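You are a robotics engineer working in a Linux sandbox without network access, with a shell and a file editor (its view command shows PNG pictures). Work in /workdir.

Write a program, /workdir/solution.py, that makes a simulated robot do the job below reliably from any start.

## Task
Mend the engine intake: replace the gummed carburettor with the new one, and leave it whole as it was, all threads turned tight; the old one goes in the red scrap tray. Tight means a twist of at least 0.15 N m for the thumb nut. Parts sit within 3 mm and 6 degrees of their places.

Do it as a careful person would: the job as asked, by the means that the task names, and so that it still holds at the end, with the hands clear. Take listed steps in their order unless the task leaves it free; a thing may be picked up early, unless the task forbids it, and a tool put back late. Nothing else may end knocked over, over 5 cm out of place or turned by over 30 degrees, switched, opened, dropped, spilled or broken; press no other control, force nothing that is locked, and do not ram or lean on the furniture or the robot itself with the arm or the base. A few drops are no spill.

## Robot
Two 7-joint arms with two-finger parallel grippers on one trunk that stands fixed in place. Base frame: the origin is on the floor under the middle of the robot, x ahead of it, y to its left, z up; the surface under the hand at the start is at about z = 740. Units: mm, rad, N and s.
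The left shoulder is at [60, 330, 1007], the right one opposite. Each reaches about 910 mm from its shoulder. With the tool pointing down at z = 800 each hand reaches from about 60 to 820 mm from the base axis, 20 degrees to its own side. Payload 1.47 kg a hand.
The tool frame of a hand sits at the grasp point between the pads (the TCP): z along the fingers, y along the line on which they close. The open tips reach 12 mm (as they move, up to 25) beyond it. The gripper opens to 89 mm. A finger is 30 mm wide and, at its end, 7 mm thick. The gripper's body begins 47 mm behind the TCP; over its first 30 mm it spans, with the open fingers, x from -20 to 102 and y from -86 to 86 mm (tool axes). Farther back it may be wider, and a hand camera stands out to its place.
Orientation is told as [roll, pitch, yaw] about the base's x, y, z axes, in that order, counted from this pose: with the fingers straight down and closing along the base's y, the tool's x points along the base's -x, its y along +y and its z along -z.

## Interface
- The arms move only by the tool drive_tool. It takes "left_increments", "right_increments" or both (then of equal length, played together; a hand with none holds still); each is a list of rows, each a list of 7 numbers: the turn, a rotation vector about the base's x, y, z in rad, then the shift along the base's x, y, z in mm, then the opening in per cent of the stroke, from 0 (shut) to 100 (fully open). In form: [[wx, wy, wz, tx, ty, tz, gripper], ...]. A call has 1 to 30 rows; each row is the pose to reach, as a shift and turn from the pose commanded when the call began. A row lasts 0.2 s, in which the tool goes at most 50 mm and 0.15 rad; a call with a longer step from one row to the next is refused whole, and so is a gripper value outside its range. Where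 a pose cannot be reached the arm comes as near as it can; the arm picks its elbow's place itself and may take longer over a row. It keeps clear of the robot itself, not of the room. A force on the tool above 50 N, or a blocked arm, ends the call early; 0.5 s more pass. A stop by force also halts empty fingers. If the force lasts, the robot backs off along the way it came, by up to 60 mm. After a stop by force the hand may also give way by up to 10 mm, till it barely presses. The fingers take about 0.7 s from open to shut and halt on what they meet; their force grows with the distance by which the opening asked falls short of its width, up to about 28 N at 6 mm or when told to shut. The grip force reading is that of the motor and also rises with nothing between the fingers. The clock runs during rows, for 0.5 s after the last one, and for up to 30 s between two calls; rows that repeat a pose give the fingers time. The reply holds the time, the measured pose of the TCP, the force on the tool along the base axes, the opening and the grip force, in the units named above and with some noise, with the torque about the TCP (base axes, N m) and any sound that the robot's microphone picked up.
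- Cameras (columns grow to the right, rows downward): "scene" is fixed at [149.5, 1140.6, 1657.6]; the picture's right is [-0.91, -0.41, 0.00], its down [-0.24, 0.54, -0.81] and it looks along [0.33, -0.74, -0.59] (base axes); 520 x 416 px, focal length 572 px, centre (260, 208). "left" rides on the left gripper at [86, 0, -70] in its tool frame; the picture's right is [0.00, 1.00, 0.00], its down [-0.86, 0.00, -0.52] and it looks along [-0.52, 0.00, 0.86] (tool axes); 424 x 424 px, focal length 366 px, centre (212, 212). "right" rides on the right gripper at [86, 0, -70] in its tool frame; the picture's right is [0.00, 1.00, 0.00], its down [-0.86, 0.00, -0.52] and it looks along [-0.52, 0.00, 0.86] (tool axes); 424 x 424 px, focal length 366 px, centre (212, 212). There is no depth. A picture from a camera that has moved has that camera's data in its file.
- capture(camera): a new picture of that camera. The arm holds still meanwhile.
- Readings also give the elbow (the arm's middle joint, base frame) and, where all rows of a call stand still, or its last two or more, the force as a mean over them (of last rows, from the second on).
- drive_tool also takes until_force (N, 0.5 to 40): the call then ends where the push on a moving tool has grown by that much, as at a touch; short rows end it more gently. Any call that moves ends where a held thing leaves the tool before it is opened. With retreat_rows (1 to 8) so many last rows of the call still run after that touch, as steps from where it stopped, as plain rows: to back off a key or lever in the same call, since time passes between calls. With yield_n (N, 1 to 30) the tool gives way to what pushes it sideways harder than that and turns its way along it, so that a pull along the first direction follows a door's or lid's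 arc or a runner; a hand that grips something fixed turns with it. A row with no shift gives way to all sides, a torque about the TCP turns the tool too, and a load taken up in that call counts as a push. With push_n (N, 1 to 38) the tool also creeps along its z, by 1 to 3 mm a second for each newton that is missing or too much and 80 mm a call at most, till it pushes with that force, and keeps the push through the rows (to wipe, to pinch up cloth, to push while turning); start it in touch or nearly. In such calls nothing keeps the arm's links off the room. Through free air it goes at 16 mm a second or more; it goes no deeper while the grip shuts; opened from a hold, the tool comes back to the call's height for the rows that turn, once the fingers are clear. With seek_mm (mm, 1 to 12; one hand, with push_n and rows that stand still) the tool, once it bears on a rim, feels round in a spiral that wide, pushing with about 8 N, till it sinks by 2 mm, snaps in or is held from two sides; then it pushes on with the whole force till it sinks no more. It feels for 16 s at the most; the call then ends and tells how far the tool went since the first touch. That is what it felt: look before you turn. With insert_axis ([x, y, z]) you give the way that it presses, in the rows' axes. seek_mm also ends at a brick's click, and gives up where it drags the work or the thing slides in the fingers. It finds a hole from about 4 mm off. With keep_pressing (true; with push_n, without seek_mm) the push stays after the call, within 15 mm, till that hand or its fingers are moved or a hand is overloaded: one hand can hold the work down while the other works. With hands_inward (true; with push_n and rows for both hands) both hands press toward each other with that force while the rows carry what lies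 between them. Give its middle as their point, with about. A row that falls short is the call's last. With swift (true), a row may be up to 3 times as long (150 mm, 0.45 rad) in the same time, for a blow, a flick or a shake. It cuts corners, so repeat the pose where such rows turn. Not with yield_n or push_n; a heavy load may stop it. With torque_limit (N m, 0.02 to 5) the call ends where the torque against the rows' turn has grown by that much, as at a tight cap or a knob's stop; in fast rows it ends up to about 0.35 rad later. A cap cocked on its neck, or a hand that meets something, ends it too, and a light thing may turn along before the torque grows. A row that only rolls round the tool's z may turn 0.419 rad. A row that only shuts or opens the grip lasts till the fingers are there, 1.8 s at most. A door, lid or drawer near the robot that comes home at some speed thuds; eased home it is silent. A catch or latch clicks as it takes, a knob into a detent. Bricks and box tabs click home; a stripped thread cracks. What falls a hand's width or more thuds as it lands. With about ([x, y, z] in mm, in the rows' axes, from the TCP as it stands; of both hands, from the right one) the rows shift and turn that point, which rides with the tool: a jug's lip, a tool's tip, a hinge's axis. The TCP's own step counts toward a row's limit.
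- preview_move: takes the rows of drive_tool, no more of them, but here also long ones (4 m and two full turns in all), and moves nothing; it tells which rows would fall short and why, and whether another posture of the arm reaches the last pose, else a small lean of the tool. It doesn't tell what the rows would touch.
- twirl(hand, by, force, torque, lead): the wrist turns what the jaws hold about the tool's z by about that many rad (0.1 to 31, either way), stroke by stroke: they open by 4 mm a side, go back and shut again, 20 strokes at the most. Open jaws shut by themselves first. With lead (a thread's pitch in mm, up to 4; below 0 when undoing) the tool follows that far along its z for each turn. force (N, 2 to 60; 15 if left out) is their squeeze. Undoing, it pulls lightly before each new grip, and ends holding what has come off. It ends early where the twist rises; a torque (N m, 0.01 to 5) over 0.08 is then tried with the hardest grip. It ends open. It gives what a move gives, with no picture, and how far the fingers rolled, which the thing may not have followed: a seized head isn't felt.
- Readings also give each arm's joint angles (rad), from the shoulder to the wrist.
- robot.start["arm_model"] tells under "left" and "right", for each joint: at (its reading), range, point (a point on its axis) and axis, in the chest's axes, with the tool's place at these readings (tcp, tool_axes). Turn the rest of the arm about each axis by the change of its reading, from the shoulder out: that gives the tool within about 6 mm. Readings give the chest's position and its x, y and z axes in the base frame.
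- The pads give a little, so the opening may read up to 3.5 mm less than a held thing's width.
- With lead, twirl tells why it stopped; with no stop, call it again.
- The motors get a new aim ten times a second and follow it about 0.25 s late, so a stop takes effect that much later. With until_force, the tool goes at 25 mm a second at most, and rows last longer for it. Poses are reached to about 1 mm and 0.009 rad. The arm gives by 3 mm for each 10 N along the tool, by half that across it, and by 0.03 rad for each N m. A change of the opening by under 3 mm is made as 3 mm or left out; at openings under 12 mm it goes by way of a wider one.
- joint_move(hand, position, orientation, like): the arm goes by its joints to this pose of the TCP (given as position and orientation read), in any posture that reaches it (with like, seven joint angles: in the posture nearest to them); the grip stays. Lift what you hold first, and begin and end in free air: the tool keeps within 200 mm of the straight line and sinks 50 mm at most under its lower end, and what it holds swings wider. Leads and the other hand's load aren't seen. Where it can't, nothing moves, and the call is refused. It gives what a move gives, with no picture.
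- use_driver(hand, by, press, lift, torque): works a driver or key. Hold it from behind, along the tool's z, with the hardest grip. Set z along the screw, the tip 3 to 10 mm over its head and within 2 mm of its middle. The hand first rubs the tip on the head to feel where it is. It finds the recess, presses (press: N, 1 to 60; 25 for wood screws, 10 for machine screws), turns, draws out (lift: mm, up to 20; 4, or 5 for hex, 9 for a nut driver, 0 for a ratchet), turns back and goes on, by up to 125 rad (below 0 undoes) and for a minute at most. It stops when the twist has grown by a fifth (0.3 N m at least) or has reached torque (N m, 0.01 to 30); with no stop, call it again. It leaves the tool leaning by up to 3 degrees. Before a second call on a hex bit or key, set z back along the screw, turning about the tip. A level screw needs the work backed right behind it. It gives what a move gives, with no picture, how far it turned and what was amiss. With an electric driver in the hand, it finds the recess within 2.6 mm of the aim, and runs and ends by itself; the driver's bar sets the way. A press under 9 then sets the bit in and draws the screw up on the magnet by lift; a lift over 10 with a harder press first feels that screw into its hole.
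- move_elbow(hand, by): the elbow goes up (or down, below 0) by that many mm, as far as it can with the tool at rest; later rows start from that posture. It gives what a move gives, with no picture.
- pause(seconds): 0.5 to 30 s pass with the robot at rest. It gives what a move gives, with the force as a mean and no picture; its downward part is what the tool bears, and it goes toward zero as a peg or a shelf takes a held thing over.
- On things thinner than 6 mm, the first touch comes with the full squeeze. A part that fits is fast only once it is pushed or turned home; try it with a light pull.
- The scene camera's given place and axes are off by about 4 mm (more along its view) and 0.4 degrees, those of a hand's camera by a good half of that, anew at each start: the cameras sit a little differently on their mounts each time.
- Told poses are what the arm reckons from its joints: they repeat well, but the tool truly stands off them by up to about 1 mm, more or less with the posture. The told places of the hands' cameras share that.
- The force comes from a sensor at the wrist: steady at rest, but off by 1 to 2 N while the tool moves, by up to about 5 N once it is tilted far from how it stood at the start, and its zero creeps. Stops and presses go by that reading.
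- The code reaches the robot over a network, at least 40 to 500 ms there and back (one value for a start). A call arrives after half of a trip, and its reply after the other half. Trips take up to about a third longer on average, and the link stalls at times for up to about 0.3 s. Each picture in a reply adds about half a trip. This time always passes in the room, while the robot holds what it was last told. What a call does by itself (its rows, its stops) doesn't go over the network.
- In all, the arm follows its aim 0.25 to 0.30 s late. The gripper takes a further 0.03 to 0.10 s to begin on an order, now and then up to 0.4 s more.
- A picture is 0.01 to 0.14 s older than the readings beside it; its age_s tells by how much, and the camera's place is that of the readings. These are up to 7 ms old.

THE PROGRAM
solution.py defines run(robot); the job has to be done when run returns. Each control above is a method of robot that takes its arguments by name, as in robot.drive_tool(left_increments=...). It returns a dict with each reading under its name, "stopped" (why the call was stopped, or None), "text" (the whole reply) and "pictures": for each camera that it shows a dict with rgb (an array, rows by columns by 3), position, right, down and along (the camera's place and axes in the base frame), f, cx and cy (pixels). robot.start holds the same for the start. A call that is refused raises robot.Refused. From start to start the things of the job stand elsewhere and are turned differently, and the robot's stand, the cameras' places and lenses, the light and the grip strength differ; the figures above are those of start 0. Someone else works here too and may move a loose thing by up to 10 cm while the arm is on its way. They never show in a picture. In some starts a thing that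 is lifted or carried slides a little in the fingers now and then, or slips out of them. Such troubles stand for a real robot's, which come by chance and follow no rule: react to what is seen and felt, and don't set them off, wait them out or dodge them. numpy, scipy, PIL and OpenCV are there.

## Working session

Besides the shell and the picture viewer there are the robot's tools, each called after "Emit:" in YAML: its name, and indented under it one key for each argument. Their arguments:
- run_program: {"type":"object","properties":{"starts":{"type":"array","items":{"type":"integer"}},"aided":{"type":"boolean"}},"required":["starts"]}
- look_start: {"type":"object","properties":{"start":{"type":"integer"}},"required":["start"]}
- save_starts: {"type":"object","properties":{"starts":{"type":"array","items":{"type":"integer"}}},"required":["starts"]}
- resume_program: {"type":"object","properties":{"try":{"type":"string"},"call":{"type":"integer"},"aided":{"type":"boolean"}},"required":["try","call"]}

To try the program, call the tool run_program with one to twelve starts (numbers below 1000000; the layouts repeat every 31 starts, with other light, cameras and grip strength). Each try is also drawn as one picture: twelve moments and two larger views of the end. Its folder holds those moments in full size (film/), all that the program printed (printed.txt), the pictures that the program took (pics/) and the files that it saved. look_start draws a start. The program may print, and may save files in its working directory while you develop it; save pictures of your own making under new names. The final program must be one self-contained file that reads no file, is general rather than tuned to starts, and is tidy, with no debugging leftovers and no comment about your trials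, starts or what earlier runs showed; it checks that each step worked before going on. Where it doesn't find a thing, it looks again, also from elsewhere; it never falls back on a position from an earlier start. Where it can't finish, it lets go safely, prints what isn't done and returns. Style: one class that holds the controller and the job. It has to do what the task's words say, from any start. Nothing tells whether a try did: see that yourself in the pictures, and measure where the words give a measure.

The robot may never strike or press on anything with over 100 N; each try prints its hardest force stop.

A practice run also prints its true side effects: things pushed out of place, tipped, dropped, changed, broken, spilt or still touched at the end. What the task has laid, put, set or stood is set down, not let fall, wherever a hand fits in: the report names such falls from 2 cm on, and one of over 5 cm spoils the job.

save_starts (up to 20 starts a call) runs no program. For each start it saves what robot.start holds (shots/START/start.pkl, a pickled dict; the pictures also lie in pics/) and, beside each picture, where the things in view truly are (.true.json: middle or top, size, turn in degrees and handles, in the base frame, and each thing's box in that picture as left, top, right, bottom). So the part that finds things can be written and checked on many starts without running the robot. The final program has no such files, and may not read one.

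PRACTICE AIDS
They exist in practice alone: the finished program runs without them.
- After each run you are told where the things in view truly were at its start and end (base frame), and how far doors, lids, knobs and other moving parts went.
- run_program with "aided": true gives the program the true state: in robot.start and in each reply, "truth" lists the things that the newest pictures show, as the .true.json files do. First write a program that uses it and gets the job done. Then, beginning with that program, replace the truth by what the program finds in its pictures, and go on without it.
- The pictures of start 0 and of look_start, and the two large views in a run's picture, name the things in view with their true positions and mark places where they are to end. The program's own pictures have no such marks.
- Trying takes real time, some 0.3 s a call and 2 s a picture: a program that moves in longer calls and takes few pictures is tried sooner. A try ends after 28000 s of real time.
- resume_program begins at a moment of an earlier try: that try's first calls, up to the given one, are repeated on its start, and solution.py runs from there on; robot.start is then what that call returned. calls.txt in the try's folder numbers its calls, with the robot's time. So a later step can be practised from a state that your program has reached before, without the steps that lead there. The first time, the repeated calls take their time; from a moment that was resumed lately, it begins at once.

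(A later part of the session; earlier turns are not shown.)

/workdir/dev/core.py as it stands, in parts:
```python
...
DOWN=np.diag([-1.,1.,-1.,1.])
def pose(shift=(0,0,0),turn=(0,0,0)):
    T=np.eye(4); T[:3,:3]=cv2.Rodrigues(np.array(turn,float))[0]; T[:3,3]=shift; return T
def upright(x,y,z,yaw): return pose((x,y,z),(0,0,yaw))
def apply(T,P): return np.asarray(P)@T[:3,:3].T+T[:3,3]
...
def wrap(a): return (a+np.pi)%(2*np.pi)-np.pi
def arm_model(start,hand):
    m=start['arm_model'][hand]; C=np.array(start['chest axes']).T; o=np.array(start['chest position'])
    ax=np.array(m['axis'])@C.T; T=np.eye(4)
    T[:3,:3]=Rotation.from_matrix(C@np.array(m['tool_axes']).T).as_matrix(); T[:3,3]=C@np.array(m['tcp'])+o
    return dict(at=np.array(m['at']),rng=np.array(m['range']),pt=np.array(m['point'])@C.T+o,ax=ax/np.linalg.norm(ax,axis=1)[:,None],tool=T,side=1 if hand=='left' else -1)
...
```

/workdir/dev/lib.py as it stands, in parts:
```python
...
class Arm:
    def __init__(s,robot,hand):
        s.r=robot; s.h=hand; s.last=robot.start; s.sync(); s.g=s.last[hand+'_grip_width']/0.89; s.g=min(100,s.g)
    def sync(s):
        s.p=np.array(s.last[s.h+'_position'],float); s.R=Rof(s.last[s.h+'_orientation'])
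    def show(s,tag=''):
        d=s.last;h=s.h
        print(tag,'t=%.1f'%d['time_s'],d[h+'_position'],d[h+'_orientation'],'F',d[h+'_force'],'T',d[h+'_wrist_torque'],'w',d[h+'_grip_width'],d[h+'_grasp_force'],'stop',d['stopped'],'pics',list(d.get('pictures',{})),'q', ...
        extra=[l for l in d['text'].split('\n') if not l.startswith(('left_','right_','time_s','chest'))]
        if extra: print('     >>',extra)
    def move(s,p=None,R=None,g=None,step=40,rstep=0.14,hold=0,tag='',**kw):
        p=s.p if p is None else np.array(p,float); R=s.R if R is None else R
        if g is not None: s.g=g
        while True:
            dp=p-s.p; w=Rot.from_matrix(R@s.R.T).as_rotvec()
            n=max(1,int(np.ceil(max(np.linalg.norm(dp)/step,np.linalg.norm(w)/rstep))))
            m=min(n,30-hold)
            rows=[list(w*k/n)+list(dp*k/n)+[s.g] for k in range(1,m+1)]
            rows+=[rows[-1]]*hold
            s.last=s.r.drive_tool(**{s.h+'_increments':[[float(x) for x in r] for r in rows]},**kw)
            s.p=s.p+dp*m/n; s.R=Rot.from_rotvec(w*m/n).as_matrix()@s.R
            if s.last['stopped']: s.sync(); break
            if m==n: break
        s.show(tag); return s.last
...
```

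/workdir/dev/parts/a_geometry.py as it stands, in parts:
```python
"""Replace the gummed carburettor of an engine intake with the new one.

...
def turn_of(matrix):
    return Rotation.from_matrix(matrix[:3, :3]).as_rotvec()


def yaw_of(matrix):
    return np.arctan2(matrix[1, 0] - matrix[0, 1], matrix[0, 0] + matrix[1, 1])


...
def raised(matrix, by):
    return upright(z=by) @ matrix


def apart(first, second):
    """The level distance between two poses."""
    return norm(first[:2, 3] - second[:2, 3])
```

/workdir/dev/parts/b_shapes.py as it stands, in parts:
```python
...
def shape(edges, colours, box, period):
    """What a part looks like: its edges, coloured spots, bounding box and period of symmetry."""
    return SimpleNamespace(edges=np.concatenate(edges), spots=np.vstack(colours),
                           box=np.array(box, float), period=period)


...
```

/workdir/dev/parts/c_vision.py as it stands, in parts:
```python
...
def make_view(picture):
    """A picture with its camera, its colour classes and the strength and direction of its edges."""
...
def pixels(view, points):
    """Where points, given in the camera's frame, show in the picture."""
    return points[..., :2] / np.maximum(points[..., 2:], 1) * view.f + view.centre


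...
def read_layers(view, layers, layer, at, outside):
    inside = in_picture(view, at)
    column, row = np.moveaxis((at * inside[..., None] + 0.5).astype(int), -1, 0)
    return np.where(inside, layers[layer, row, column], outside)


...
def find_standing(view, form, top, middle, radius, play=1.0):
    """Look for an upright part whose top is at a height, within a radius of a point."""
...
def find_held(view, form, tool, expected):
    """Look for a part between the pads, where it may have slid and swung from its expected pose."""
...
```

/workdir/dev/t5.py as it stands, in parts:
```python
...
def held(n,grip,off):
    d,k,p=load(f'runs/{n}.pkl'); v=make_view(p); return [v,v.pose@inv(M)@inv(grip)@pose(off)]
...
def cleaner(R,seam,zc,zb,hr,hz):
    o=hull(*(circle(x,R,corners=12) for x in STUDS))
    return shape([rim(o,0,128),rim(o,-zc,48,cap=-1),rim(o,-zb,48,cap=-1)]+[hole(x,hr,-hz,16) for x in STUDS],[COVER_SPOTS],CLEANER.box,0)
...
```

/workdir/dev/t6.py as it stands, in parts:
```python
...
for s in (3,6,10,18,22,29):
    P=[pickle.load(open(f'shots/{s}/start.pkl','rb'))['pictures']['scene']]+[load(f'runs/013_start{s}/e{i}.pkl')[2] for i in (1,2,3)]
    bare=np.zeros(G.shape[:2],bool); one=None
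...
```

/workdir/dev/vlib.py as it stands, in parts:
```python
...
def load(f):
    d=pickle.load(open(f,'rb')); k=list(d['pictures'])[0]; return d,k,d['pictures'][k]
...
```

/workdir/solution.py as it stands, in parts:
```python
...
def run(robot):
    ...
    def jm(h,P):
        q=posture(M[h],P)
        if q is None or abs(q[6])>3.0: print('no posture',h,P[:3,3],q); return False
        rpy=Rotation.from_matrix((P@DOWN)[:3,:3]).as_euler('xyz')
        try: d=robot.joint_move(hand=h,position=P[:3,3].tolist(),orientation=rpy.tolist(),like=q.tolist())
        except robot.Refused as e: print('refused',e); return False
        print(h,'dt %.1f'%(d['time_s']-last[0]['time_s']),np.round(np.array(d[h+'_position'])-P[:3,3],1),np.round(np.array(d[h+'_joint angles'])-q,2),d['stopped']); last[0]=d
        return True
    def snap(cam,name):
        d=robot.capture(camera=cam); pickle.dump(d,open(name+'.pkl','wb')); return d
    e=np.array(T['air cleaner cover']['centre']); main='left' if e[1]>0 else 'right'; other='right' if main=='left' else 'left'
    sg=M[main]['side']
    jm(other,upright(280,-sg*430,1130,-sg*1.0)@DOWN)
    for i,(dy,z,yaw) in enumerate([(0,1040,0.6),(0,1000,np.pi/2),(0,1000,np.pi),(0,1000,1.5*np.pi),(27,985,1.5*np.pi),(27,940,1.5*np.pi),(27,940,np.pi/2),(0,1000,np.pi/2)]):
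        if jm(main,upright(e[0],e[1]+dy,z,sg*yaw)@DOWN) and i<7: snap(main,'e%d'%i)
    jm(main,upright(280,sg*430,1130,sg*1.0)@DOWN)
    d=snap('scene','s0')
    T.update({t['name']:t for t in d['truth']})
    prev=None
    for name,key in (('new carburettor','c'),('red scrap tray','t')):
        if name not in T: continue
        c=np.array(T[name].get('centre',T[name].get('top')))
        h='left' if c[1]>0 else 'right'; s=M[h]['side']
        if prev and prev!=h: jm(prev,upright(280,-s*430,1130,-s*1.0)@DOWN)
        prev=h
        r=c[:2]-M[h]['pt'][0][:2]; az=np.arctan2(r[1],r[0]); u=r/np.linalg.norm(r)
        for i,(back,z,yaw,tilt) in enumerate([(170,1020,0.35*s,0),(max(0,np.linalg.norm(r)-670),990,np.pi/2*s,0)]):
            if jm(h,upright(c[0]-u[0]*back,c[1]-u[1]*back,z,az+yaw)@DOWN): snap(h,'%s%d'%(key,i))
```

View /workdir/view/a.png

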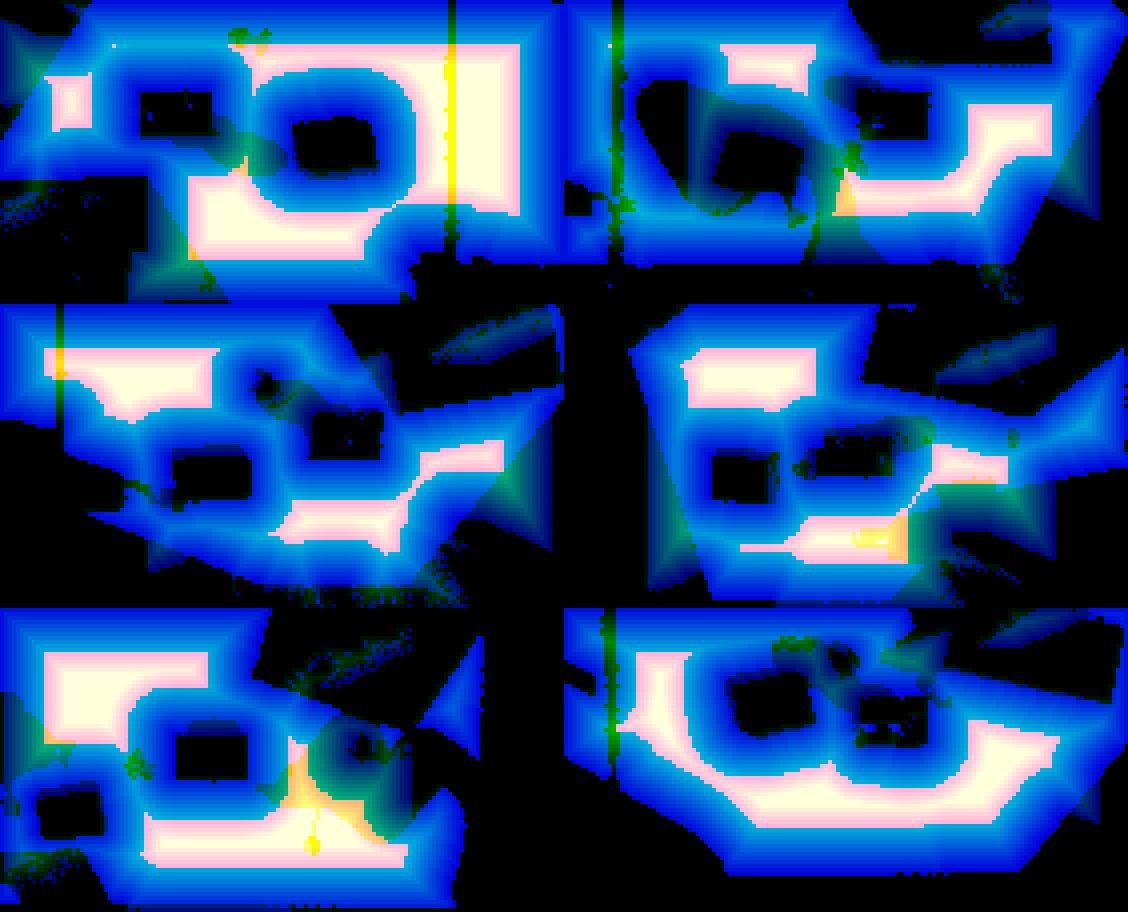

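View /workdir/view/b.png

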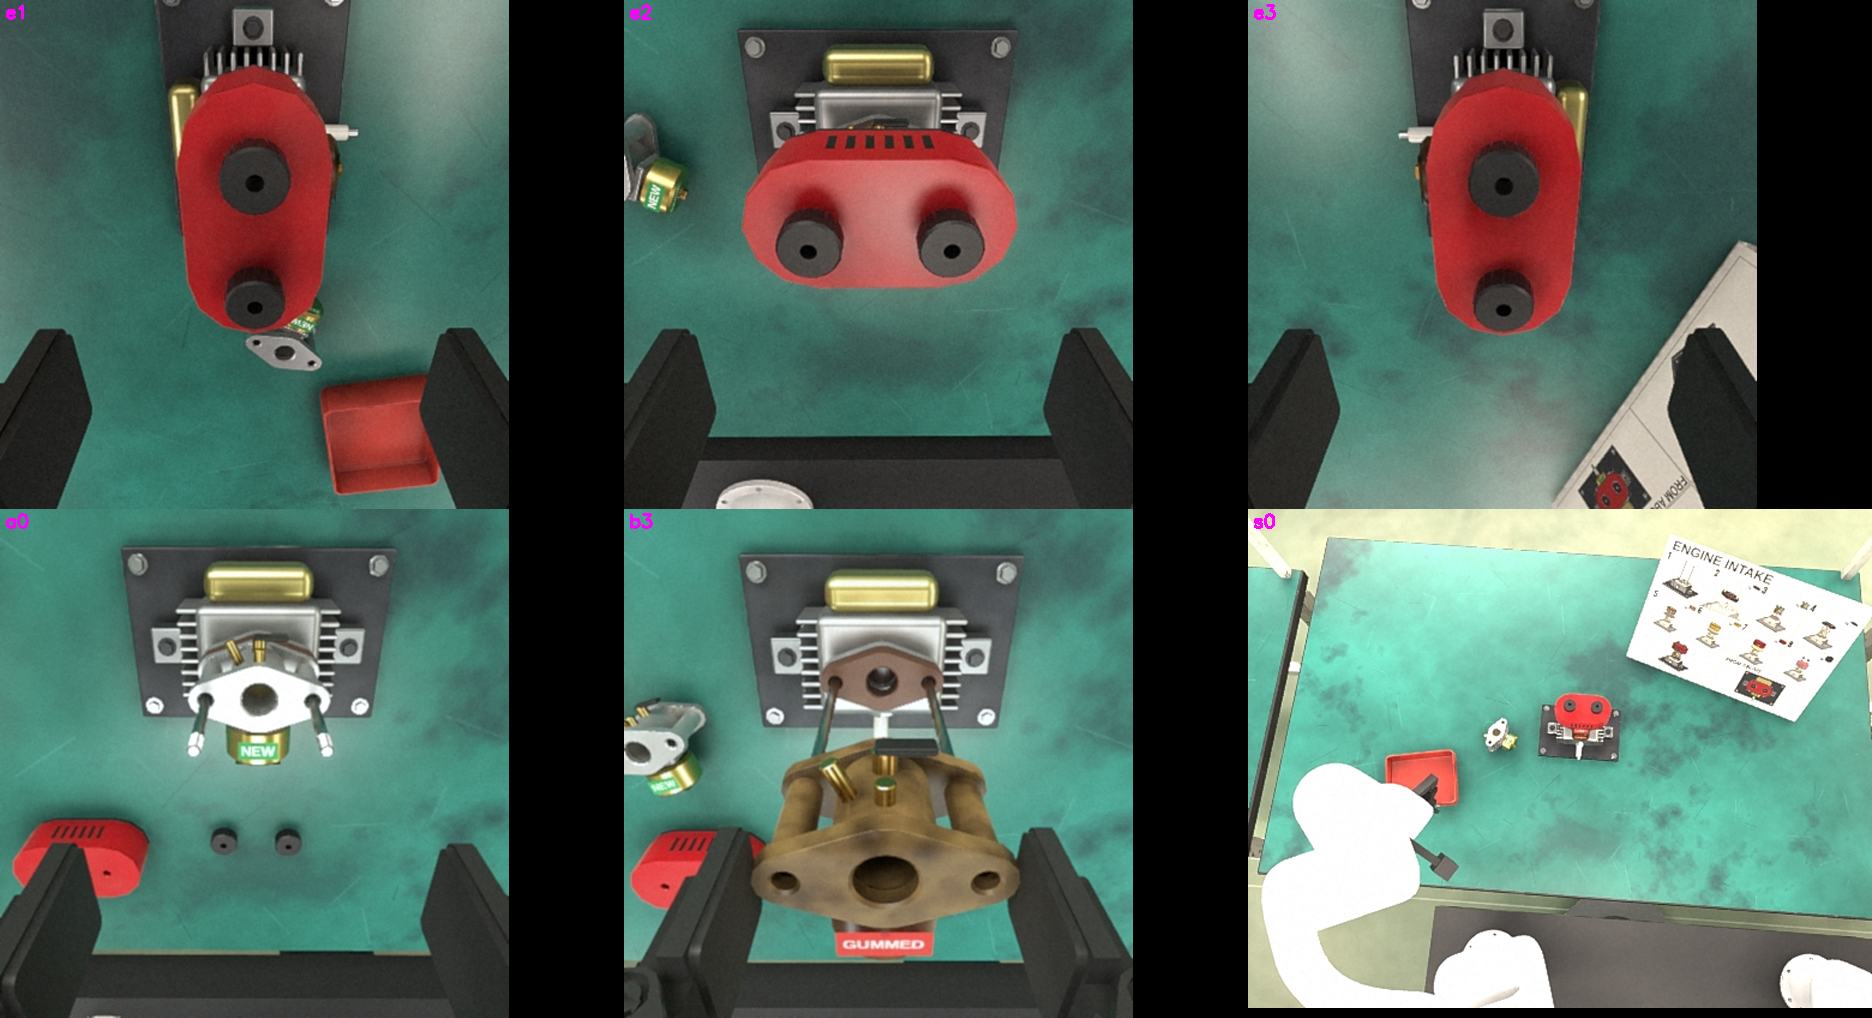

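```bash
cd /workdir; cat > dev/parts/d_arms.py <<'E'
# ------------------------------------------------------------------------------ arms and parts

STROKE = 89.0
UPPER_ARM, FOREARM, HAND, WRIST_OFFSET = 297.7, 351.1, 247.0, 76.0
REACH = 636.0  # from the shoulder to the wrist, a little short of full stretch
ROLL = 2.85  # the usable range of the last joint, either way
PITCH = 1.0
TIGHT = 0.25  # N m
SURE = 0.55  # the least score of a sighting

# Heights over the top of the air cleaner.
PASSAGE, NUT_TOP, STUD_TOP, CARBURETTOR_TOP, TABLE_TOP = 130.0, 18.0, 7.5, -44.0, -170.0

ENGINE_POINTS = np.array([*product(np.linspace(-46, 46, 7), (-32, 32), (-108,)),
                          *product((-30, 0, 30), (-55, 55), (-122,)),
                          *product((0,), (-70, 70), (-128,)),
                          *product(STUDS, (0,), np.linspace(-94, STUD_TOP, 8))])
CELL = 10.0
CELLS = np.stack(np.mgrid[200:951:CELL, -800:801:CELL], -1)


def make_arm(start, name, side):
    shoulder = np.array(start["arm_model"][name]["point"][0]) @ np.array(start["chest axes"])
    return SimpleNamespace(name=name, side=side, shoulder=shoulder + start["chest position"],
                           opening=STROKE, load=None, grip=None, parked=False)


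def make_part(name, form, width=0.0, opening=STROKE, grips=()):
    """A loose thing. Its grips are poses of the tool in the part's own frame."""
    return SimpleNamespace(name=name, form=form, height=-form.box[0, 2], width=width,
                           opening=opening, grips=grips, pose=None, mounted=False)


def grips_from_above(height, yaws, leans=(0,)):
    return [upright(z=height, yaw=yaw) @ pose(turn=(0, lean, 0)) @ DOWN
            for yaw in yaws for lean in leans]


def wrist_of(arm, tool):
    """The wrist's place as seen from the shoulder."""
    fingers = tool[:3, 2]
    hub = tool[:3, 3] - HAND * fingers - arm.shoulder
    across = hub - (hub @ fingers) * fingers
    return hub - WRIST_OFFSET * across / norm(across)


def bearing_of(arm, point):
    return np.arctan2(point[1] - arm.shoulder[1], point[0] - arm.shoulder[0])


def roll_of(arm, tool):
    """The angle of the last joint at a pose of the tool."""
    return wrap(arm.side * (yaw_of(tool @ DOWN) - bearing_of(arm, tool[:3, 3])) - np.pi)


def rolled_to(arm, point, roll):
    """The pose with the fingers straight down at a point and the last joint at an angle."""
    return upright(*point, bearing_of(arm, point) + arm.side * (roll + np.pi)) @ DOWN


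def posture(arm, tool):
    """Rough joint angles for a pose of the tool, with the elbow straight above the arm's line."""
    wrist = wrist_of(arm, tool)
    span = min(norm(wrist), REACH)
    lift = np.arccos((UPPER_ARM ** 2 + span ** 2 - FOREARM ** 2) / (2 * UPPER_ARM * span))
    bend = np.arccos((span ** 2 - UPPER_ARM ** 2 - FOREARM ** 2) / (2 * UPPER_ARM * FOREARM))
    shoulder, elbow = np.arccos(wrist[2] / norm(wrist)) - lift - 0.172, bend + 0.318
    lean = np.arcsin(tool[:2, 2] @ wrist[:2] / norm(wrist[:2]))
    return [-arm.side * np.arctan2(wrist[1], wrist[0]), shoulder, 0.0, elbow, 0.0,
            np.pi - lean - shoulder - elbow, roll_of(arm, tool)]


def strain(arm, tool):
    """How awkward a pose of the tool is for an arm: 0 at best, infinite if it is out of reach."""
    wrist, roll = wrist_of(arm, tool), abs(roll_of(arm, tool))
    if norm(wrist) > REACH or norm(wrist[:2]) < 180 or roll > ROLL - 0.05:
        return np.inf
    return 0.05 * roll + 2 * max(roll - 2.3, 0) + max(norm(wrist) - 600, 0) / 40


def within_reach(arm, tool):
    """The pose itself, or the nearest one toward the shoulder that the arm reaches."""
    while norm(wrist_of(arm, tool)) > REACH:
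        bearing = bearing_of(arm, tool[:3, 3])
        tool = upright(-3 * np.cos(bearing), -3 * np.sin(bearing)) @ tool
    return tool


def clearance(tool, opening, points):
    """The distance from the fingers and the gripper's body to the nearest of some points."""
    points = apply(inv(tool), points)
    boxes = (((0, 0, -13), (15, opening / 2 + 12, 34)), ((36, 0, -150), (66, 86, 103)))
    return min((abs(points - middle) - half).max(1).min() for middle, half in boxes)


def tilt_of(matrix):
    return np.arccos(np.clip(matrix[2, 2], -1, 1))


def alike(found, known, period):
    """Of the poses that look the same as the one found, the one turned most like a known pose."""
    turn = wrap(yaw_of(known) - yaw_of(found))
    return found @ upright(yaw=round(turn / period) * period if period else turn)


E
cat > dev/parts/e_job.py <<'E'
class IntakeRepair:
    """Drives the robot and does the job. A step that goes wrong raises RuntimeError."""

    def __init__(self, robot):
        self.robot = robot
        self.arms = [make_arm(robot.start, "left", 1), make_arm(robot.start, "right", -1)]
        self.note(robot.start)
        for arm in self.arms:
            arm.aim = arm.tool
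            arm.mount = inv(arm.tool) @ make_view(robot.start["pictures"][arm.name]).pose
        self.main = self.arms[0]  # the arm that works on the engine
        self.engine = None
        self.table = 740.0
        self.bare = np.zeros(CELLS.shape[:2], bool)

        round_grips = grips_from_above(11, np.arange(12) * np.pi / 6)
        ear_grips = grips_from_above(10, (-np.pi / 2, np.pi / 2), np.arange(-3, 4) * 0.2)
        self.nuts = [make_part(f"{which} thumb nut", NUT, 24.5, 44, round_grips)
                     for which in ("first", "second")]
        self.cleaner = make_part("air cleaner", CLEANER, 59.5, 80,
                                 grips_from_above(-22.7, (0, np.pi)))
        self.old = make_part("gummed carburettor", OLD_CARBURETTOR, 72, STROKE, ear_grips)
        self.new = make_part("new carburettor", NEW_CARBURETTOR, 72, STROKE, ear_grips)
        self.tray = make_part("scrap tray", TRAY)
        self.parts = [*self.nuts, self.cleaner, self.old, self.new, self.tray]

    # ---------------------------------------------------------------------------------- moving

    def note(self, reply):
        for arm in self.arms:
            turn = Rotation.from_euler("xyz", reply[arm.name + "_orientation"]).as_rotvec()
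            arm.tool = pose(reply[arm.name + "_position"], turn) @ DOWN
            arm.force = reply[arm.name + "_force"][2]
            arm.twist = reply[arm.name + "_wrist_torque"][2]
            arm.width = reply[arm.name + "_grip_width"]
            arm.roll = reply[arm.name + "_joint angles"][6]

    def call(self, arm, aim, control, **arguments):
        """Run one control that takes an arm to an aim. Returns whether it was stopped early."""
        try:
            reply = getattr(self.robot, control)(**arguments)
        except self.robot.Refused as refusal:
            raise RuntimeError(f"the robot refused a move ({refusal})") from refusal
        self.note(reply)
        arm.aim = arm.tool if reply["stopped"] or "push_n" in arguments else aim
        if arm.load and arm.width < arm.load.width - 12:
            lost, arm.load = arm.load, None
            lost.pose, lost.mounted = arm.tool @ inv(arm.grip), False
            raise RuntimeError(f"the {lost.name} slipped out of the fingers")
        return bool(reply["stopped"])

    def drive(self, arm, steps, **options):
        """Play rows, each a turn and a shift from the arm's aim."""
        rows = [[*map(float, step), arm.opening / STROKE * 100] for step in steps]
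        aim = pose(turn=rows[-1][:3]) @ arm.aim
        aim[:3, 3] = arm.aim[:3, 3] + rows[-1][3:6]
        return self.call(arm, aim, "drive_tool", **{arm.name + "_increments": rows}, **options)

    def move(self, arm, goal, step=25.0, **options):
        """Go straight to a pose, by so many mm a row. Returns whether the arm was stopped."""
        while True:
            way = np.r_[turn_of(goal @ inv(arm.aim)), goal[:3, 3] - arm.aim[:3, 3]]
            count = int(max(norm(way[:3]) / 0.14, norm(way[3:]) / step)) + 1
            steps = [way * row / count for row in range(1, min(count, 30) + 1)]
            stopped = self.drive(arm, steps, **options)
            if stopped or count <= 30:
                return stopped

    def settle(self, arm, goal):
        """Take out what is left between the measured pose and the goal."""
        for _ in range(3):
            if norm(arm.tool[:3, 3] - goal[:3, 3]) < 0.35:
                return
            arm.aim = arm.tool
            self.move(arm, goal)

    def turn(self, arm, angle, rise=0.0, axis=None, step=0.41, **options):
        """Turn the tool about an upright axis, its own unless another is given."""
        lever = np.zeros(3) if axis is None else arm.aim[:3, 3] - axis
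        shares = np.linspace(0, 1, int(abs(angle) / step) + 2)[1:]
        return self.drive(arm, [(0, 0, share * angle,
                                 *apply(upright(z=share * rise, yaw=share * angle), lever) - lever)
                                for share in shares], **options)

    def set_fingers(self, arm, opening):
        arm.opening = opening
        self.drive(arm, [np.zeros(6)])

    def rest(self, arm):
        self.call(arm, arm.aim, "pause", seconds=0.5)

    def passage(self, arm, tool):
        """The pose over a given one from which the hand and its load clear all on the table."""
        height = self.table - TABLE_TOP + PASSAGE
        return within_reach(arm, raised(tool, max(height - tool[2, 3], 0)))

    def swing(self, arm, goal):
        """Rise to the height of passage and go over to a pose up there."""
        if arm.aim[2, 3] < self.passage(arm, arm.aim)[2, 3] - 5:
            if self.move(arm, self.passage(arm, arm.aim), step=35):
                raise RuntimeError("the arm was stopped on its way up")
        angles = Rotation.from_matrix((goal @ DOWN)[:3, :3]).as_euler("xyz")
        if self.call(arm, goal, "joint_move", hand=arm.name, position=goal[:3, 3].tolist(),
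                     orientation=angles.tolist(), like=list(map(float, posture(arm, goal)))):
            raise RuntimeError("the arm was stopped on its way")

    def park(self, arm):
        if not arm.parked:
            self.swing(arm, upright(250, 480 * arm.side, self.table + 390, 1.2 * arm.side) @ DOWN)
            arm.parked = True

    def go_over(self, arm, tool):
        """Bring a hand over a pose, with the other arm out of the way."""
        for other in self.arms:
            if other is not arm:
                self.park(other)
        arm.parked = False
        self.swing(arm, self.passage(arm, tool))

    def come_down(self, arm, goal, **options):
        """Go down to a pose where nothing should be met."""
        if self.move(arm, goal, **options):
            raise RuntimeError("the hand met something on its way down")

    def feel_down(self, arm, goal, force):
        """Go down till a touch that is expected at the goal. Returns the height left over it."""
        if not self.move(arm, raised(goal, 5), until_force=force + 3):
            self.move(arm, raised(goal, -8), step=1.2, until_force=force)
        return arm.tool[2, 3] - goal[2, 3]

    def let_go(self, arm):
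        """Open the fingers and draw them up and away from what they held."""
        part, arm.load = arm.load, None
        if part:
            part.pose = arm.tool @ inv(arm.grip)
        self.set_fingers(arm, part.opening if part else STROKE)
        self.move(arm, within_reach(arm, raised(arm.aim, 70)))

    # ---------------------------------------------------------------------------------- seeing

    def look(self, arm):
        self.rest(arm)
        view = make_view(self.robot.capture(camera=arm.name)["pictures"][arm.name])
        view.pose = arm.tool @ arm.mount
        return view

    def look_at_scene(self):
        for arm in self.arms:
            self.park(arm)
        return make_view(self.robot.capture(camera="scene")["pictures"]["scene"])

    def look_toward(self, point):
        """A picture of the table round a point, by the nearer arm from the robot's side."""
        arm = min(self.arms, key=lambda each: norm(point[:2] - each.shoulder[:2]))
        bearing = bearing_of(arm, point)
        distance = max(norm(point[:2] - arm.shoulder[:2]) - 140, 280)
        place = arm.shoulder[:2] + distance * np.array([np.cos(bearing), np.sin(bearing)])
        self.go_over(arm, rolled_to(arm, (*place, self.table), 0.1 - ROLL))
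        return self.look(arm)

    def all_views(self, last=None):
        """Pictures, one after another, of a thing's last place and then of the whole table."""
        if last is not None:
            yield self.look_toward(last[:3, 3])
        yield self.look_at_scene()
        for x, y in ((500, 150), (500, 450), (750, 450), (750, 150),
                     (750, -150), (750, -450), (500, -450), (500, -150)):
            yield self.look_toward(np.array([x, y]))

    def map_table(self, view):
        cells = apply(inv(view.pose), np.dstack([CELLS, np.full(CELLS.shape[:2], self.table)]))
        self.bare |= read_layers(view, view.colours, TEAL, pixels(view, cells), 0) > 0

    def sight(self, part, view, near=None, radius=650):
        """Note a part's pose if a picture shows it. Returns whether it does."""
        top = part.pose[2, 3] if part.mounted else self.table + part.height
        middle = (600, 0) if near is None else near[:2, 3]
        found, score = find_standing(view, part.form, top, middle, radius)
        if score < SURE:
            return False
        found[2, 3] = top
        part.pose = found if part.pose is None else alike(found, part.pose, part.form.period)
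        return True

    def search(self, part):
        if not any(self.sight(part, view) for view in self.all_views(part.pose)):
            raise RuntimeError(f"the {part.name} is nowhere to be seen")

    def check_grip(self, arm, view):
        """Measure how the held part now lies between the fingers."""
        found, score = find_held(view, arm.load.form, arm.tool, arm.tool @ inv(arm.grip))
        if score < 0.45:
            raise RuntimeError(f"the {arm.load.name} doesn't show between the fingers")
        arm.grip = inv(found) @ arm.tool

    # -------------------------------------------------------------------------------- planning

    def obstacles(self, but):
        points = [apply(part.pose, part.form.edges[:, 0]) for part in self.parts
                  if part is not but and part.pose is not None]
        return np.vstack([apply(self.engine, ENGINE_POINTS), *points])

    def on_engine(self, place):
        return apart(place, self.engine) < 40 and place[2, 3] > self.table + 100

    def cost(self, arm, part, place, grip, obstacles):
        """How awkward it is to hold a part at a place with a grip; infinite if it can't be done."""
        tool = place @ grip
        lean = tilt_of(tool @ DOWN)
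        if self.on_engine(place):
            return strain(arm, tool) if arm is self.main and lean < 0.1 else np.inf
        cost = max(strain(arm, tool), strain(arm, raised(tool, 60))) + 3 * lean
        room = clearance(tool, part.opening, obstacles) if cost < np.inf else 0
        return cost + max(20 - room, 0) / 10 if room > 2 else np.inf

    def ways(self, part, start, goals, obstacles):
        """The ways to take a part from a start to one of its goals: (cost, arm, grip, goal)."""
        ways = []
        for arm, grip in product(self.arms, part.grips):
            first = self.cost(arm, part, start, grip, obstacles)
            if first < np.inf:
                ways += [(first + self.cost(arm, part, goal, grip, obstacles), arm, grip, goal)
                         for goal in goals]
        return sorted((way for way in ways if way[0] < np.inf), key=lambda way: way[0])

    def free_spots(self, part):
        """Places on the bare table for a part, the roomiest near the engine first."""
        bare = cv2.morphologyEx(self.bare.astype(np.uint8), cv2.MORPH_CLOSE, np.ones((5, 5)))
        room = cv2.distanceTransform(np.pad(bare, 1), cv2.DIST_L2, 5)[1:-1, 1:-1] * CELL
        for other in self.parts:
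            if other is not part and other.pose is not None:
                gap = norm(CELLS - other.pose[:2, 3], axis=2) - other.form.box[1, 0]
                room = np.minimum(room, gap + 15)
        span = norm(CELLS - self.main.shoulder[:2], axis=2)
        merit = np.minimum(room, 125) - 0.15 * norm(CELLS - self.engine[:2, 3], axis=2)
        merit[(room < part.form.box[1, 0] + 45) | (span < 330) | (span > 620)] = -np.inf
        while merit.max() > -np.inf:
            cell = CELLS[np.unravel_index(merit.argmax(), merit.shape)]
            merit[norm(CELLS - cell, axis=2) < 35] = -np.inf
            yield [upright(*cell, self.table + part.height, yaw)
                   for yaw in np.arange(12) * np.pi / 6]

    def plan(self, part, goals):
        """The arm, the grip and the next place for a part on its way to one of its goals.

        Without goals any free spot will do. Where no hand gets there in one go, the next place
        is a free spot at which the part is taken anew.
        """
        obstacles = self.obstacles(but=part)
        for _, arm, grip, goal in self.ways(part, part.pose, goals or [], obstacles):
            return arm, grip, goal
        for stops in self.free_spots(part):
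            onward = [stop for stop in stops if not goals or self.ways(part, stop, goals, obstacles)]
            for _, arm, grip, stop in self.ways(part, part.pose, onward, obstacles):
                return arm, grip, stop
        raise RuntimeError(f"no hand can take the {part.name} where it has to go")

    # -------------------------------------------------------------------------------- handling

    def take(self, part, goals):
        """Pick a part up, following it if it has been moved. Returns the arm and where to go."""
        for _ in range(8):
            arm, grip, goal = self.plan(part, goals)
            planned = part.pose
            self.go_over(arm, planned @ grip)
            self.set_fingers(arm, part.opening)
            if not self.sight(part, self.look(arm), planned, 20 if part.mounted else 150):
                self.search(part)
            elif self.close_in(arm, part, grip, planned):
                return arm, goal
        raise RuntimeError(f"the {part.name} is never where it was seen")

    def close_in(self, arm, part, grip, planned):
        """Come down over a part, look once more and grip it, unless it is no longer as planned."""
        def moved():
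            return apart(part.pose, planned) > 12 or norm(turn_of(inv(planned) @ part.pose)) > 0.2

        if moved():
            return False
        self.come_down(arm, within_reach(arm, raised(part.pose @ grip, 45 - min(grip[2, 3], 0))))
        if not self.sight(part, self.look(arm), part.pose, 10) or moved():
            return False
        tool = part.pose @ grip
        self.move(arm, raised(tool, arm.aim[2, 3] - tool[2, 3]))
        self.come_down(arm, tool, until_force=5)
        self.settle(arm, tool)
        self.set_fingers(arm, 0)
        self.rest(arm)
        if abs(arm.width - part.width) > 3:
            raise RuntimeError(f"the fingers missed the {part.name}")
        arm.load, arm.grip = part, inv(part.pose) @ arm.tool
        self.lift(arm)
        return True

    def lift(self, arm):
        """Draw the held part straight up, off the studs if it is on them."""
        part = arm.load
        rise = self.engine[2, 3] + STUD_TOP + part.height + 15 - part.pose[2, 3]
        goal = raised(arm.aim, rise) if part.mounted else within_reach(arm, raised(arm.aim, 60))
        if self.move(arm, goal, until_force=20):
            raise RuntimeError(f"the {part.name} is stuck")
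        part.mounted = False

    def hold_over(self, arm, place, gap):
        """Bring the held part upright to so many mm over a place, as it is seen to lie in the hand."""
        self.go_over(arm, place @ arm.grip)
        self.check_grip(arm, self.look(arm))
        self.come_down(arm, within_reach(arm, raised(place @ arm.grip, gap + 20)))
        self.check_grip(arm, self.look(arm))
        self.come_down(arm, raised(place @ arm.grip, gap), until_force=5)

    def set_down(self, arm, place):
        part = arm.load
        self.hold_over(arm, place, 40)
        if self.feel_down(arm, place @ arm.grip, 3) > 7:
            raise RuntimeError(f"something is in the way of the {part.name}")
        self.let_go(arm)
        if not self.sight(part, self.look(arm), part.pose, 20):
            raise RuntimeError(f"the {part.name} doesn't stand where it was put")

    def fetch(self, part, goals):
        """Get a part into a hand that can take it to one of its goals. Returns arm and goal."""
        for _ in range(4):
            arm, goal = self.take(part, goals)
            if any(goal is each for each in goals):
                return arm, goal
            self.set_down(arm, goal)
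        raise RuntimeError(f"the {part.name} can't be brought where it has to go")

    def recover(self):
        """After a mishap: put down what is held and get the hands clear."""
        for arm in self.arms:
            if arm.load and arm.load.mounted:
                self.let_go(arm)
            elif arm.load:
                self.put_aside(arm)
            elif not arm.parked:
                self.let_go(arm)

    def put_aside(self, arm):
        part = arm.load
        obstacles = self.obstacles(but=part)
        self.move(arm, self.passage(arm, arm.aim))
        for stops in self.free_spots(part):
            costs = [self.cost(arm, part, stop, arm.grip, obstacles) for stop in stops]
            if min(costs) < np.inf:
                return self.set_down(arm, stops[np.argmin(costs)])
        raise RuntimeError(f"there is no room for the {part.name}")

    # ----------------------------------------------------------------------------- the threads

    def regrip(self, arm, nut, way):
        """Grip a nut on its stud afresh, with the wrist wound back for a stroke (way 1 undoes)."""
        arm.load = None
        self.set_fingers(arm, 33)
        self.move(arm, upright(*nut.pose[:3, 3], yaw_of(arm.aim @ DOWN)) @ nut.grips[0])
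        self.turn(arm, -way * ROLL - arm.side * arm.roll)
        idle = arm.force, arm.twist
        self.set_fingers(arm, 0)
        if abs(arm.width - nut.width) > 3:
            raise RuntimeError(f"the fingers missed the {nut.name}")
        arm.load, arm.grip = nut, inv(nut.pose) @ arm.tool
        return idle

    def stroke(self, arm, nut, angle, **options):
        """Turn the gripped nut and follow its thread. Returns whether the twist stopped it."""
        before = arm.roll
        stopped = self.turn(arm, angle, angle * PITCH / (2 * np.pi), **options)
        nut.pose = raised(nut.pose, arm.side * (arm.roll - before) * PITCH / (2 * np.pi))
        return stopped

    def threaded(self, arm, idle_force):
        """Try the gripped nut with a light pull. One that is free stays lifted."""
        self.drive(arm, [(0, 0, 0, 0, 0, 3.5)] * 3)
        if arm.force > idle_force - 2.5:
            return False
        self.move(arm, raised(arm.aim, -3.5))
        return True

    def reach_nut(self, nut, way):
        arm = self.main
        tool = rolled_to(arm, nut.pose[:3, 3] + (0, 0, nut.grips[0][2, 3]), -way * arm.side * ROLL)
        self.go_over(arm, tool)
        self.set_fingers(arm, nut.opening)
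        self.come_down(arm, raised(tool, 35))
        self.come_down(arm, tool, until_force=5)

    def remove_nut(self, nut):
        arm = self.main
        if nut.mounted:
            self.reach_nut(nut, 1)
            for _ in range(12):
                idle_force, _ = self.regrip(arm, nut, 1)
                self.stroke(arm, nut, 2 * ROLL)
                if not self.threaded(arm, idle_force):
                    break
            else:
                raise RuntimeError(f"the {nut.name} doesn't come off")
            arm.grip = inv(upright(*nut.pose[:3, 3], yaw_of(arm.tool @ DOWN))) @ raised(arm.tool, -3.5)
            self.lift(arm)
            self.put_aside(arm)

    def start_nut(self, nut, seat):
        """Set a nut on its stud and turn it till it has caught the thread."""
        arm = self.main
        on_tip = raised(seat, 6)
        _, goal = self.fetch(nut, [on_tip @ upright(yaw=yaw) for yaw in np.arange(12) * np.pi / 6])
        wound = rolled_to(arm, on_tip[:3, 3], arm.side * ROLL)
        goal = on_tip @ upright(yaw=yaw_of(wound @ DOWN) - yaw_of(on_tip @ arm.grip @ DOWN))
        self.hold_over(arm, goal, 10)
        self.settle(arm, raised(goal @ arm.grip, 10))
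        for _ in range(3):
            self.rest(arm)
            idle_force = arm.force
            if abs(self.feel_down(arm, goal @ arm.grip, 2)) > 4:
                raise RuntimeError(f"the {nut.name} missed its stud")
            nut.pose = goal
            for _ in range(2):
                self.stroke(arm, nut, -ROLL, axis=goal[:3, 3], step=0.145)
            if self.threaded(arm, idle_force):
                nut.mounted = True
                return
            self.move(arm, raised(arm.aim, 6))
            for _ in range(2):
                self.turn(arm, ROLL, axis=goal[:3, 3], step=0.145)
        raise RuntimeError(f"the {nut.name} doesn't catch its thread")

    def screw_on(self, nut, seat):
        arm = self.main
        if nut.mounted:
            self.reach_nut(nut, -1)
        else:
            self.start_nut(nut, seat)
        for _ in range(12):
            self.regrip(arm, nut, -1)
            if self.stroke(arm, nut, -2 * ROLL, torque_limit=0.1):
                break
        for _ in range(5):
            _, idle_twist = self.regrip(arm, nut, -1)
            self.stroke(arm, nut, -2.9, step=0.1, torque_limit=TIGHT)
            self.rest(arm)
            if arm.twist - idle_twist > 0.85 * TIGHT:
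                break
        else:
            raise RuntimeError(f"the {nut.name} doesn't get tight")
        self.let_go(arm)
        nut.pose = seat

    # --------------------------------------------------------------------------------- the job

    def find_engine(self):
        for view in self.all_views():
            self.map_table(view)
            rough, score = find_standing(view, INTAKE, self.table - TABLE_TOP, (600, 0), 650)
            if score > SURE and self.measure_engine(rough):
                for part in (self.new, self.tray):
                    if part.pose is None:
                        self.sight(part, view)
                return
        raise RuntimeError("the engine is nowhere to be seen")

    def measure_engine(self, rough):
        """Measure the intake from three sides; this also tells how the hand's camera really sits."""
        arm = self.main = min(self.arms, key=lambda each: norm(rough[:3, 3] - each.shoulder))
        views = []
        for roll in (-np.pi / 2, 0, np.pi / 2):
            tool = rolled_to(arm, rough[:3, 3] + (0, 0, 90), roll)
            self.go_over(arm, tool)
            if not views:
                rough, score = find_standing(self.look(arm), INTAKE, rough[2, 3], rough[:2, 3], 80, 5)
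                if score < SURE:
                    return False
                tool[:2, 3] = rough[:2, 3]
            self.come_down(arm, within_reach(arm, tool))
            views.append(self.look(arm))
        top = self.touch_nut(arm, rough) - NUT_TOP
        rough[2, 3] = top

        def model(values):
            engine, correction = rough @ upright(*values[:2], 0, values[2]), pose(values[3:6], values[6:])
            return [inv(view.pose @ correction) @ engine for view in views]

        values, score = fit(INTAKE, views, model, (5, 5, 0.05, 2, 2, 2, 0.004, 0.004, 0.004), 6)
        if score < SURE:
            return False
        self.engine, self.table = rough @ upright(*values[:2], 0, values[2]), top + TABLE_TOP
        correction = pose(values[3:6], values[6:])
        arm.mount = arm.mount @ correction
        for part, place in zip([*self.nuts, self.cleaner], [*self.nut_seats(), self.engine]):
            part.pose, part.mounted = place, True
        for view in views:
            view.pose = view.pose @ correction
            self.map_table(view)
            for part in (self.new, self.tray):
                if part.pose is None:
                    self.sight(part, view)
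        return True

    def touch_nut(self, arm, engine):
        """The height of a nut's top, felt with the tips of the shut fingers."""
        tips = 24.3
        tool = rolled_to(arm, apply(engine, (STUDS[0], 0, NUT_TOP + tips)), np.pi / 2)
        self.set_fingers(arm, 0)
        self.come_down(arm, raised(tool, 25))
        self.rest(arm)
        idle_force = arm.force
        self.move(arm, raised(tool, -20), step=1.2, until_force=3)
        self.rest(arm)
        if arm.force < idle_force + 1:
            raise RuntimeError("the fingers didn't feel the intake")
        height = arm.tool[2, 3] - tips
        self.move(arm, raised(arm.aim, 30))
        self.set_fingers(arm, STROKE)
        return height

    def nut_seats(self):
        return [self.engine @ upright(x, 0, NUT_TOP) for x in STUDS]

    def find_loose_things(self):
        for part in (self.new, self.tray):
            if part.pose is None:
                self.search(part)

    def remove_cleaner(self):
        if self.cleaner.mounted:
            self.set_down(*self.take(self.cleaner, None))

    def find_old(self):
        """Note which way round the carburettor sits on the studs."""
        arm, old = self.main, self.old
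        seat = raised(self.engine, CARBURETTOR_TOP)
        old.pose, old.mounted = seat, True
        for roll in (0, -np.pi / 2, np.pi / 2):
            self.go_over(arm, rolled_to(arm, seat[:3, 3], roll))
            if self.sight(old, self.look(arm), seat, 10):
                old.pose = self.seat = alike(seat, old.pose, np.pi)
                return
        raise RuntimeError("the gummed carburettor doesn't show on the engine")

    def tray_places(self):
        return [self.tray.pose @ upright(x, 0, 19, yaw) @ upright(y=9)
                for x in (0, -20, 20) for yaw in np.arange(8) * np.pi / 4]

    def scrap_old(self):
        arm, goal = self.fetch(self.old, self.tray_places())
        self.old.height += 4
        self.set_down(arm, goal)

    def mount(self, part, seat):
        """Slide a part down the studs onto its seat."""
        arm, _ = self.fetch(part, [seat])
        travel = self.engine[2, 3] + STUD_TOP + part.height - seat[2, 3]
        self.hold_over(arm, seat, travel + 4)
        tool = seat @ arm.grip
        self.settle(arm, raised(tool, travel + 4))
        stopped = self.move(arm, raised(arm.aim, -12), step=1.2, until_force=4)
        for _ in range(4):
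            if stopped:
                self.drive(arm, [np.zeros(6)] * 2, push_n=8, seek_mm=5)
            left = self.feel_down(arm, raised(arm.aim, tool[2, 3] - arm.aim[2, 3]), 4)
            if left < 2.5:
                break
            stopped = True
        else:
            raise RuntimeError(f"the {part.name} doesn't go onto the studs")
        part.mounted = True
        self.let_go(arm)
        if not self.sight(part, self.look(arm), seat, 5):
            raise RuntimeError(f"the {part.name} doesn't show on its seat")

    def attempt(self, step, *arguments):
        for tries_left in reversed(range(4)):
            try:
                return step(*arguments)
            except RuntimeError as mishap:
                print(f"Trouble: {mishap}.")
                if not tries_left:
                    raise
                self.recover()

    def run(self):
        self.attempt(self.find_engine)
        self.attempt(self.find_loose_things)
        for nut in self.nuts:
            self.attempt(self.remove_nut, nut)
        self.attempt(self.remove_cleaner)
        self.attempt(self.find_old)
        self.attempt(self.scrap_old)
        self.attempt(self.mount, self.new, self.seat)
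        self.attempt(self.mount, self.cleaner, self.engine)
        for nut, seat in zip(self.nuts, self.nut_seats()):
            self.attempt(self.screw_on, nut, seat)
        self.look_at_scene()


def run(robot):
    IntakeRepair(robot).run()
E
cat > dev/hook.py <<'E'

# ---------------- dev hook
import time as _time, traceback as _tb, pickle as _pk
_log=open('log.txt','w'); _state={'t':0,'n':0,'depth':0,'cap':0}
def _p(*a):
    print('%6.1f #%d'%(_state['t'],_state['n']),' '*_state['depth']+' '.join(str(x) for x in a),file=_log,flush=True)
def _f(T):
    if T is None: return 'None'
    return '(%.1f %.1f %.1f y%.1f t%.1f)'%(*T[:3,3],np.degrees(yaw_of(T if T[2,2]>0 else T@DOWN)),np.degrees(tilt_of(T if T[2,2]>0 else T@DOWN)))
def _a(x):
    if isinstance(x,np.ndarray) and x.shape==(4,4): return _f(x)
    if isinstance(x,SimpleNamespace): return getattr(x,'name','view')
    if isinstance(x,(list,tuple)): return '['+','.join(_a(y) for y in x[:3])+']' if len(x)<4 else '[%d]'%len(x)
    if isinstance(x,float): return '%.2f'%x
    return getattr(x,'__name__',str(x))
class _Proxy:
    def __init__(s,r): s._r=r; s.start=r.start; s.Refused=r.Refused
    def __getattr__(s,name):
        def f(**kw):
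            _state['n']+=1
            d=getattr(s._r,name)(**kw)
            if name=='capture':
                _state['cap']+=1; _p('capture',kw['camera'],_state['cap'])
                for t in d.get('truth',[]):
                    key=(t['name'],str(t.get('centre',t.get('top'))),t['yaw'],t.get('tilt'))
                    if key not in _seen: _seen.add(key); _p('   TRUE',*key)
                return d
            _state['t']=d['time_s']
            h=kw.get('hand') or ('left' if 'left_increments' in kw else 'right' if 'right_increments' in kw else _state.get('h','left')); _state['h']=h
            opt={k:v for k,v in kw.items() if not k.endswith('increments') and k not in('hand','position','orientation','like','seconds')}
            extra=[l for l in d['text'].split('\n') if l and not l.startswith(('left_','right_','time_s','chest','left joints','right joints','stops so far'))]
            _p('.',name[:5],h[0],len(kw.get(h+'_increments',[])),opt or '',d[h+'_position'],d[h+'_orientation'],'F',d[h+'_force'],'T',d[h+'_wrist_torque'][2],'w',d[h+'_grip_width'],'q',d[h+'_joint angles'][2],d[h+'_joint angles'][6],extra or '')
            return d
        return f
_seen=set()
def _trace(name,fn):
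    def f(self,*a,**k):
        _p('>',name,*[_a(x) for x in a]); _state['depth']+=1
        try: r=fn(self,*a,**k)
        except RuntimeError as e: _p('!!',name,e); raise
        finally: _state['depth']-=1
        if name=='sight': _p('<',name,r,_f(a[0].pose))
        elif name=='check_grip': _p('<',name,'grip',_f(a[0].grip),'part',_f(a[0].tool@inv(a[0].grip)))
        elif r is not None: _p('<',name,_a(r))
        return r
    return f
for _n,_fn in list(vars(IntakeRepair).items()):
    if callable(_fn) and _n not in('__init__','note','call','drive','move','turn','set_fingers','rest','passage','look','cost','ways','obstacles','on_engine','free_spots','all_views','swing','park','come_down','nut_seats','attempt','run','map_table','tray_places','go_over','stroke'):
        setattr(IntakeRepair,_n,_trace(_n,_fn))
def _wrapv(name):
    fn=globals()[name]
    def f(*a,**k):
        t0=_time.process_time(); r=fn(*a,**k); _p(' ~',name,_f(r[0]),'%.2f'%r[1],'%.1fs'%(_time.process_time()-t0)); return r
    globals()[name]=f
for _n in [n for n in list(globals()) if n.startswith('find_')]: _wrapv(_n)
def run(robot):
    job=IntakeRepair(_Proxy(robot))
    try: job.run()
    except Exception: _tb.print_exc(file=_log); print(_tb.format_exc()[-300:])
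    print('t=%.0f'%_state['t'],'engine',_f(job.engine))
E
cat > dev/build.py <<'E'
import sys,glob
src=''.join(open(f).read() for f in sorted(glob.glob('/workdir/dev/parts/*.py')))
for extra in sys.argv[1:]: src+=open(extra).read()
open('/workdir/solution.py','w').write(src)
compile(src,'solution.py','exec'); print(len(src.split('\n')),'lines')
E
python3 dev/build.py dev/hook.py
cat > dev/t7.py <<'E'
import sys; sys.path.insert(0,'/workdir/dev')
import core,pickle,glob
exec(''.join(open(f).read() for f in sorted(glob.glob('/workdir/dev/parts/*.py'))))
S=pickle.load(open('shots/0/start.pkl','rb'))
np.set_printoptions(precision=2,suppress=True)
for h,s in(('left',1),('right',-1)):
    a=make_arm(S,h,s); m=core.arm_model(S,h)
    for T in (upright(600,100*s,1040,2*s)@DOWN,upright(450,0,780,4*s)@DOWN,upright(250,480*s,1130,1.2*s)@DOWN,upright(800,20*s,800,3*s)@pose(turn=(0,0.4,0))@DOWN,upright(500,20*s,800,2*s)@pose(turn=(0,0.4,0))@DOWN):
        print(np.array(posture(a,T)),core.posture(m,T),round(strain(a,T),2),round(norm(wrist_of(a,T))))
E
python3 dev/t7.py
```

```text
1089 lines
[ 0.4   0.4   0.    1.23  0.    1.51 -0.74] [ 0.4   0.39  0.    1.31 -0.    1.43 -0.74] 0.04 583
[0.7  0.42 0.   2.   0.   0.72 1.56] [ 0.7   0.42  0.    2.08 -0.    0.65  1.56] 0.08 436
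[-0.67 -0.75  0.    2.12  0.    1.78 -2.61] [-0.67 -0.76  0.    2.2  -0.    1.7  -2.61] inf 406
[0.43 1.19 0.   0.72 0.   0.85 0.26] [ 0.42  1.22  0.    0.74 -0.15  0.8   0.36] inf 639
[ 0.52  0.36  0.    2.2   0.    0.27 -0.53] [ 0.62  0.35  0.    2.23  0.75  0.29 -1.22] 0.03 386
[ 0.4   0.4   0.    1.23  0.    1.51 -0.74] [ 0.4   0.39  0.    1.31 -0.    1.43 -0.74] 0.04 583
[0.7  0.42 0.   2.   0.   0.72 1.56] [ 0.7   0.42  0.    2.08 -0.    0.65  1.56] 0.08 435
[-0.67 -0.75  0.    2.12  0.    1.78 -2.61] [-0.67 -0.76  0.    2.2  -0.    1.7  -2.61] inf 406
[0.43 1.19 0.   0.72 0.   0.85 0.25] [ 0.42  1.22  0.    0.74 -0.15  0.8   0.36] inf 639
[ 0.52  0.36  0.    2.2   0.    0.27 -0.53] [ 0.62  0.35  0.    2.23  0.75  0.29 -1.22] 0.03 386
```

```bash
cd /workdir; sed -i 's/bend + 0.318/bend + 0.395/' dev/parts/d_arms.py; python3 dev/build.py dev/hook.py
```

```text
1089 lines
```

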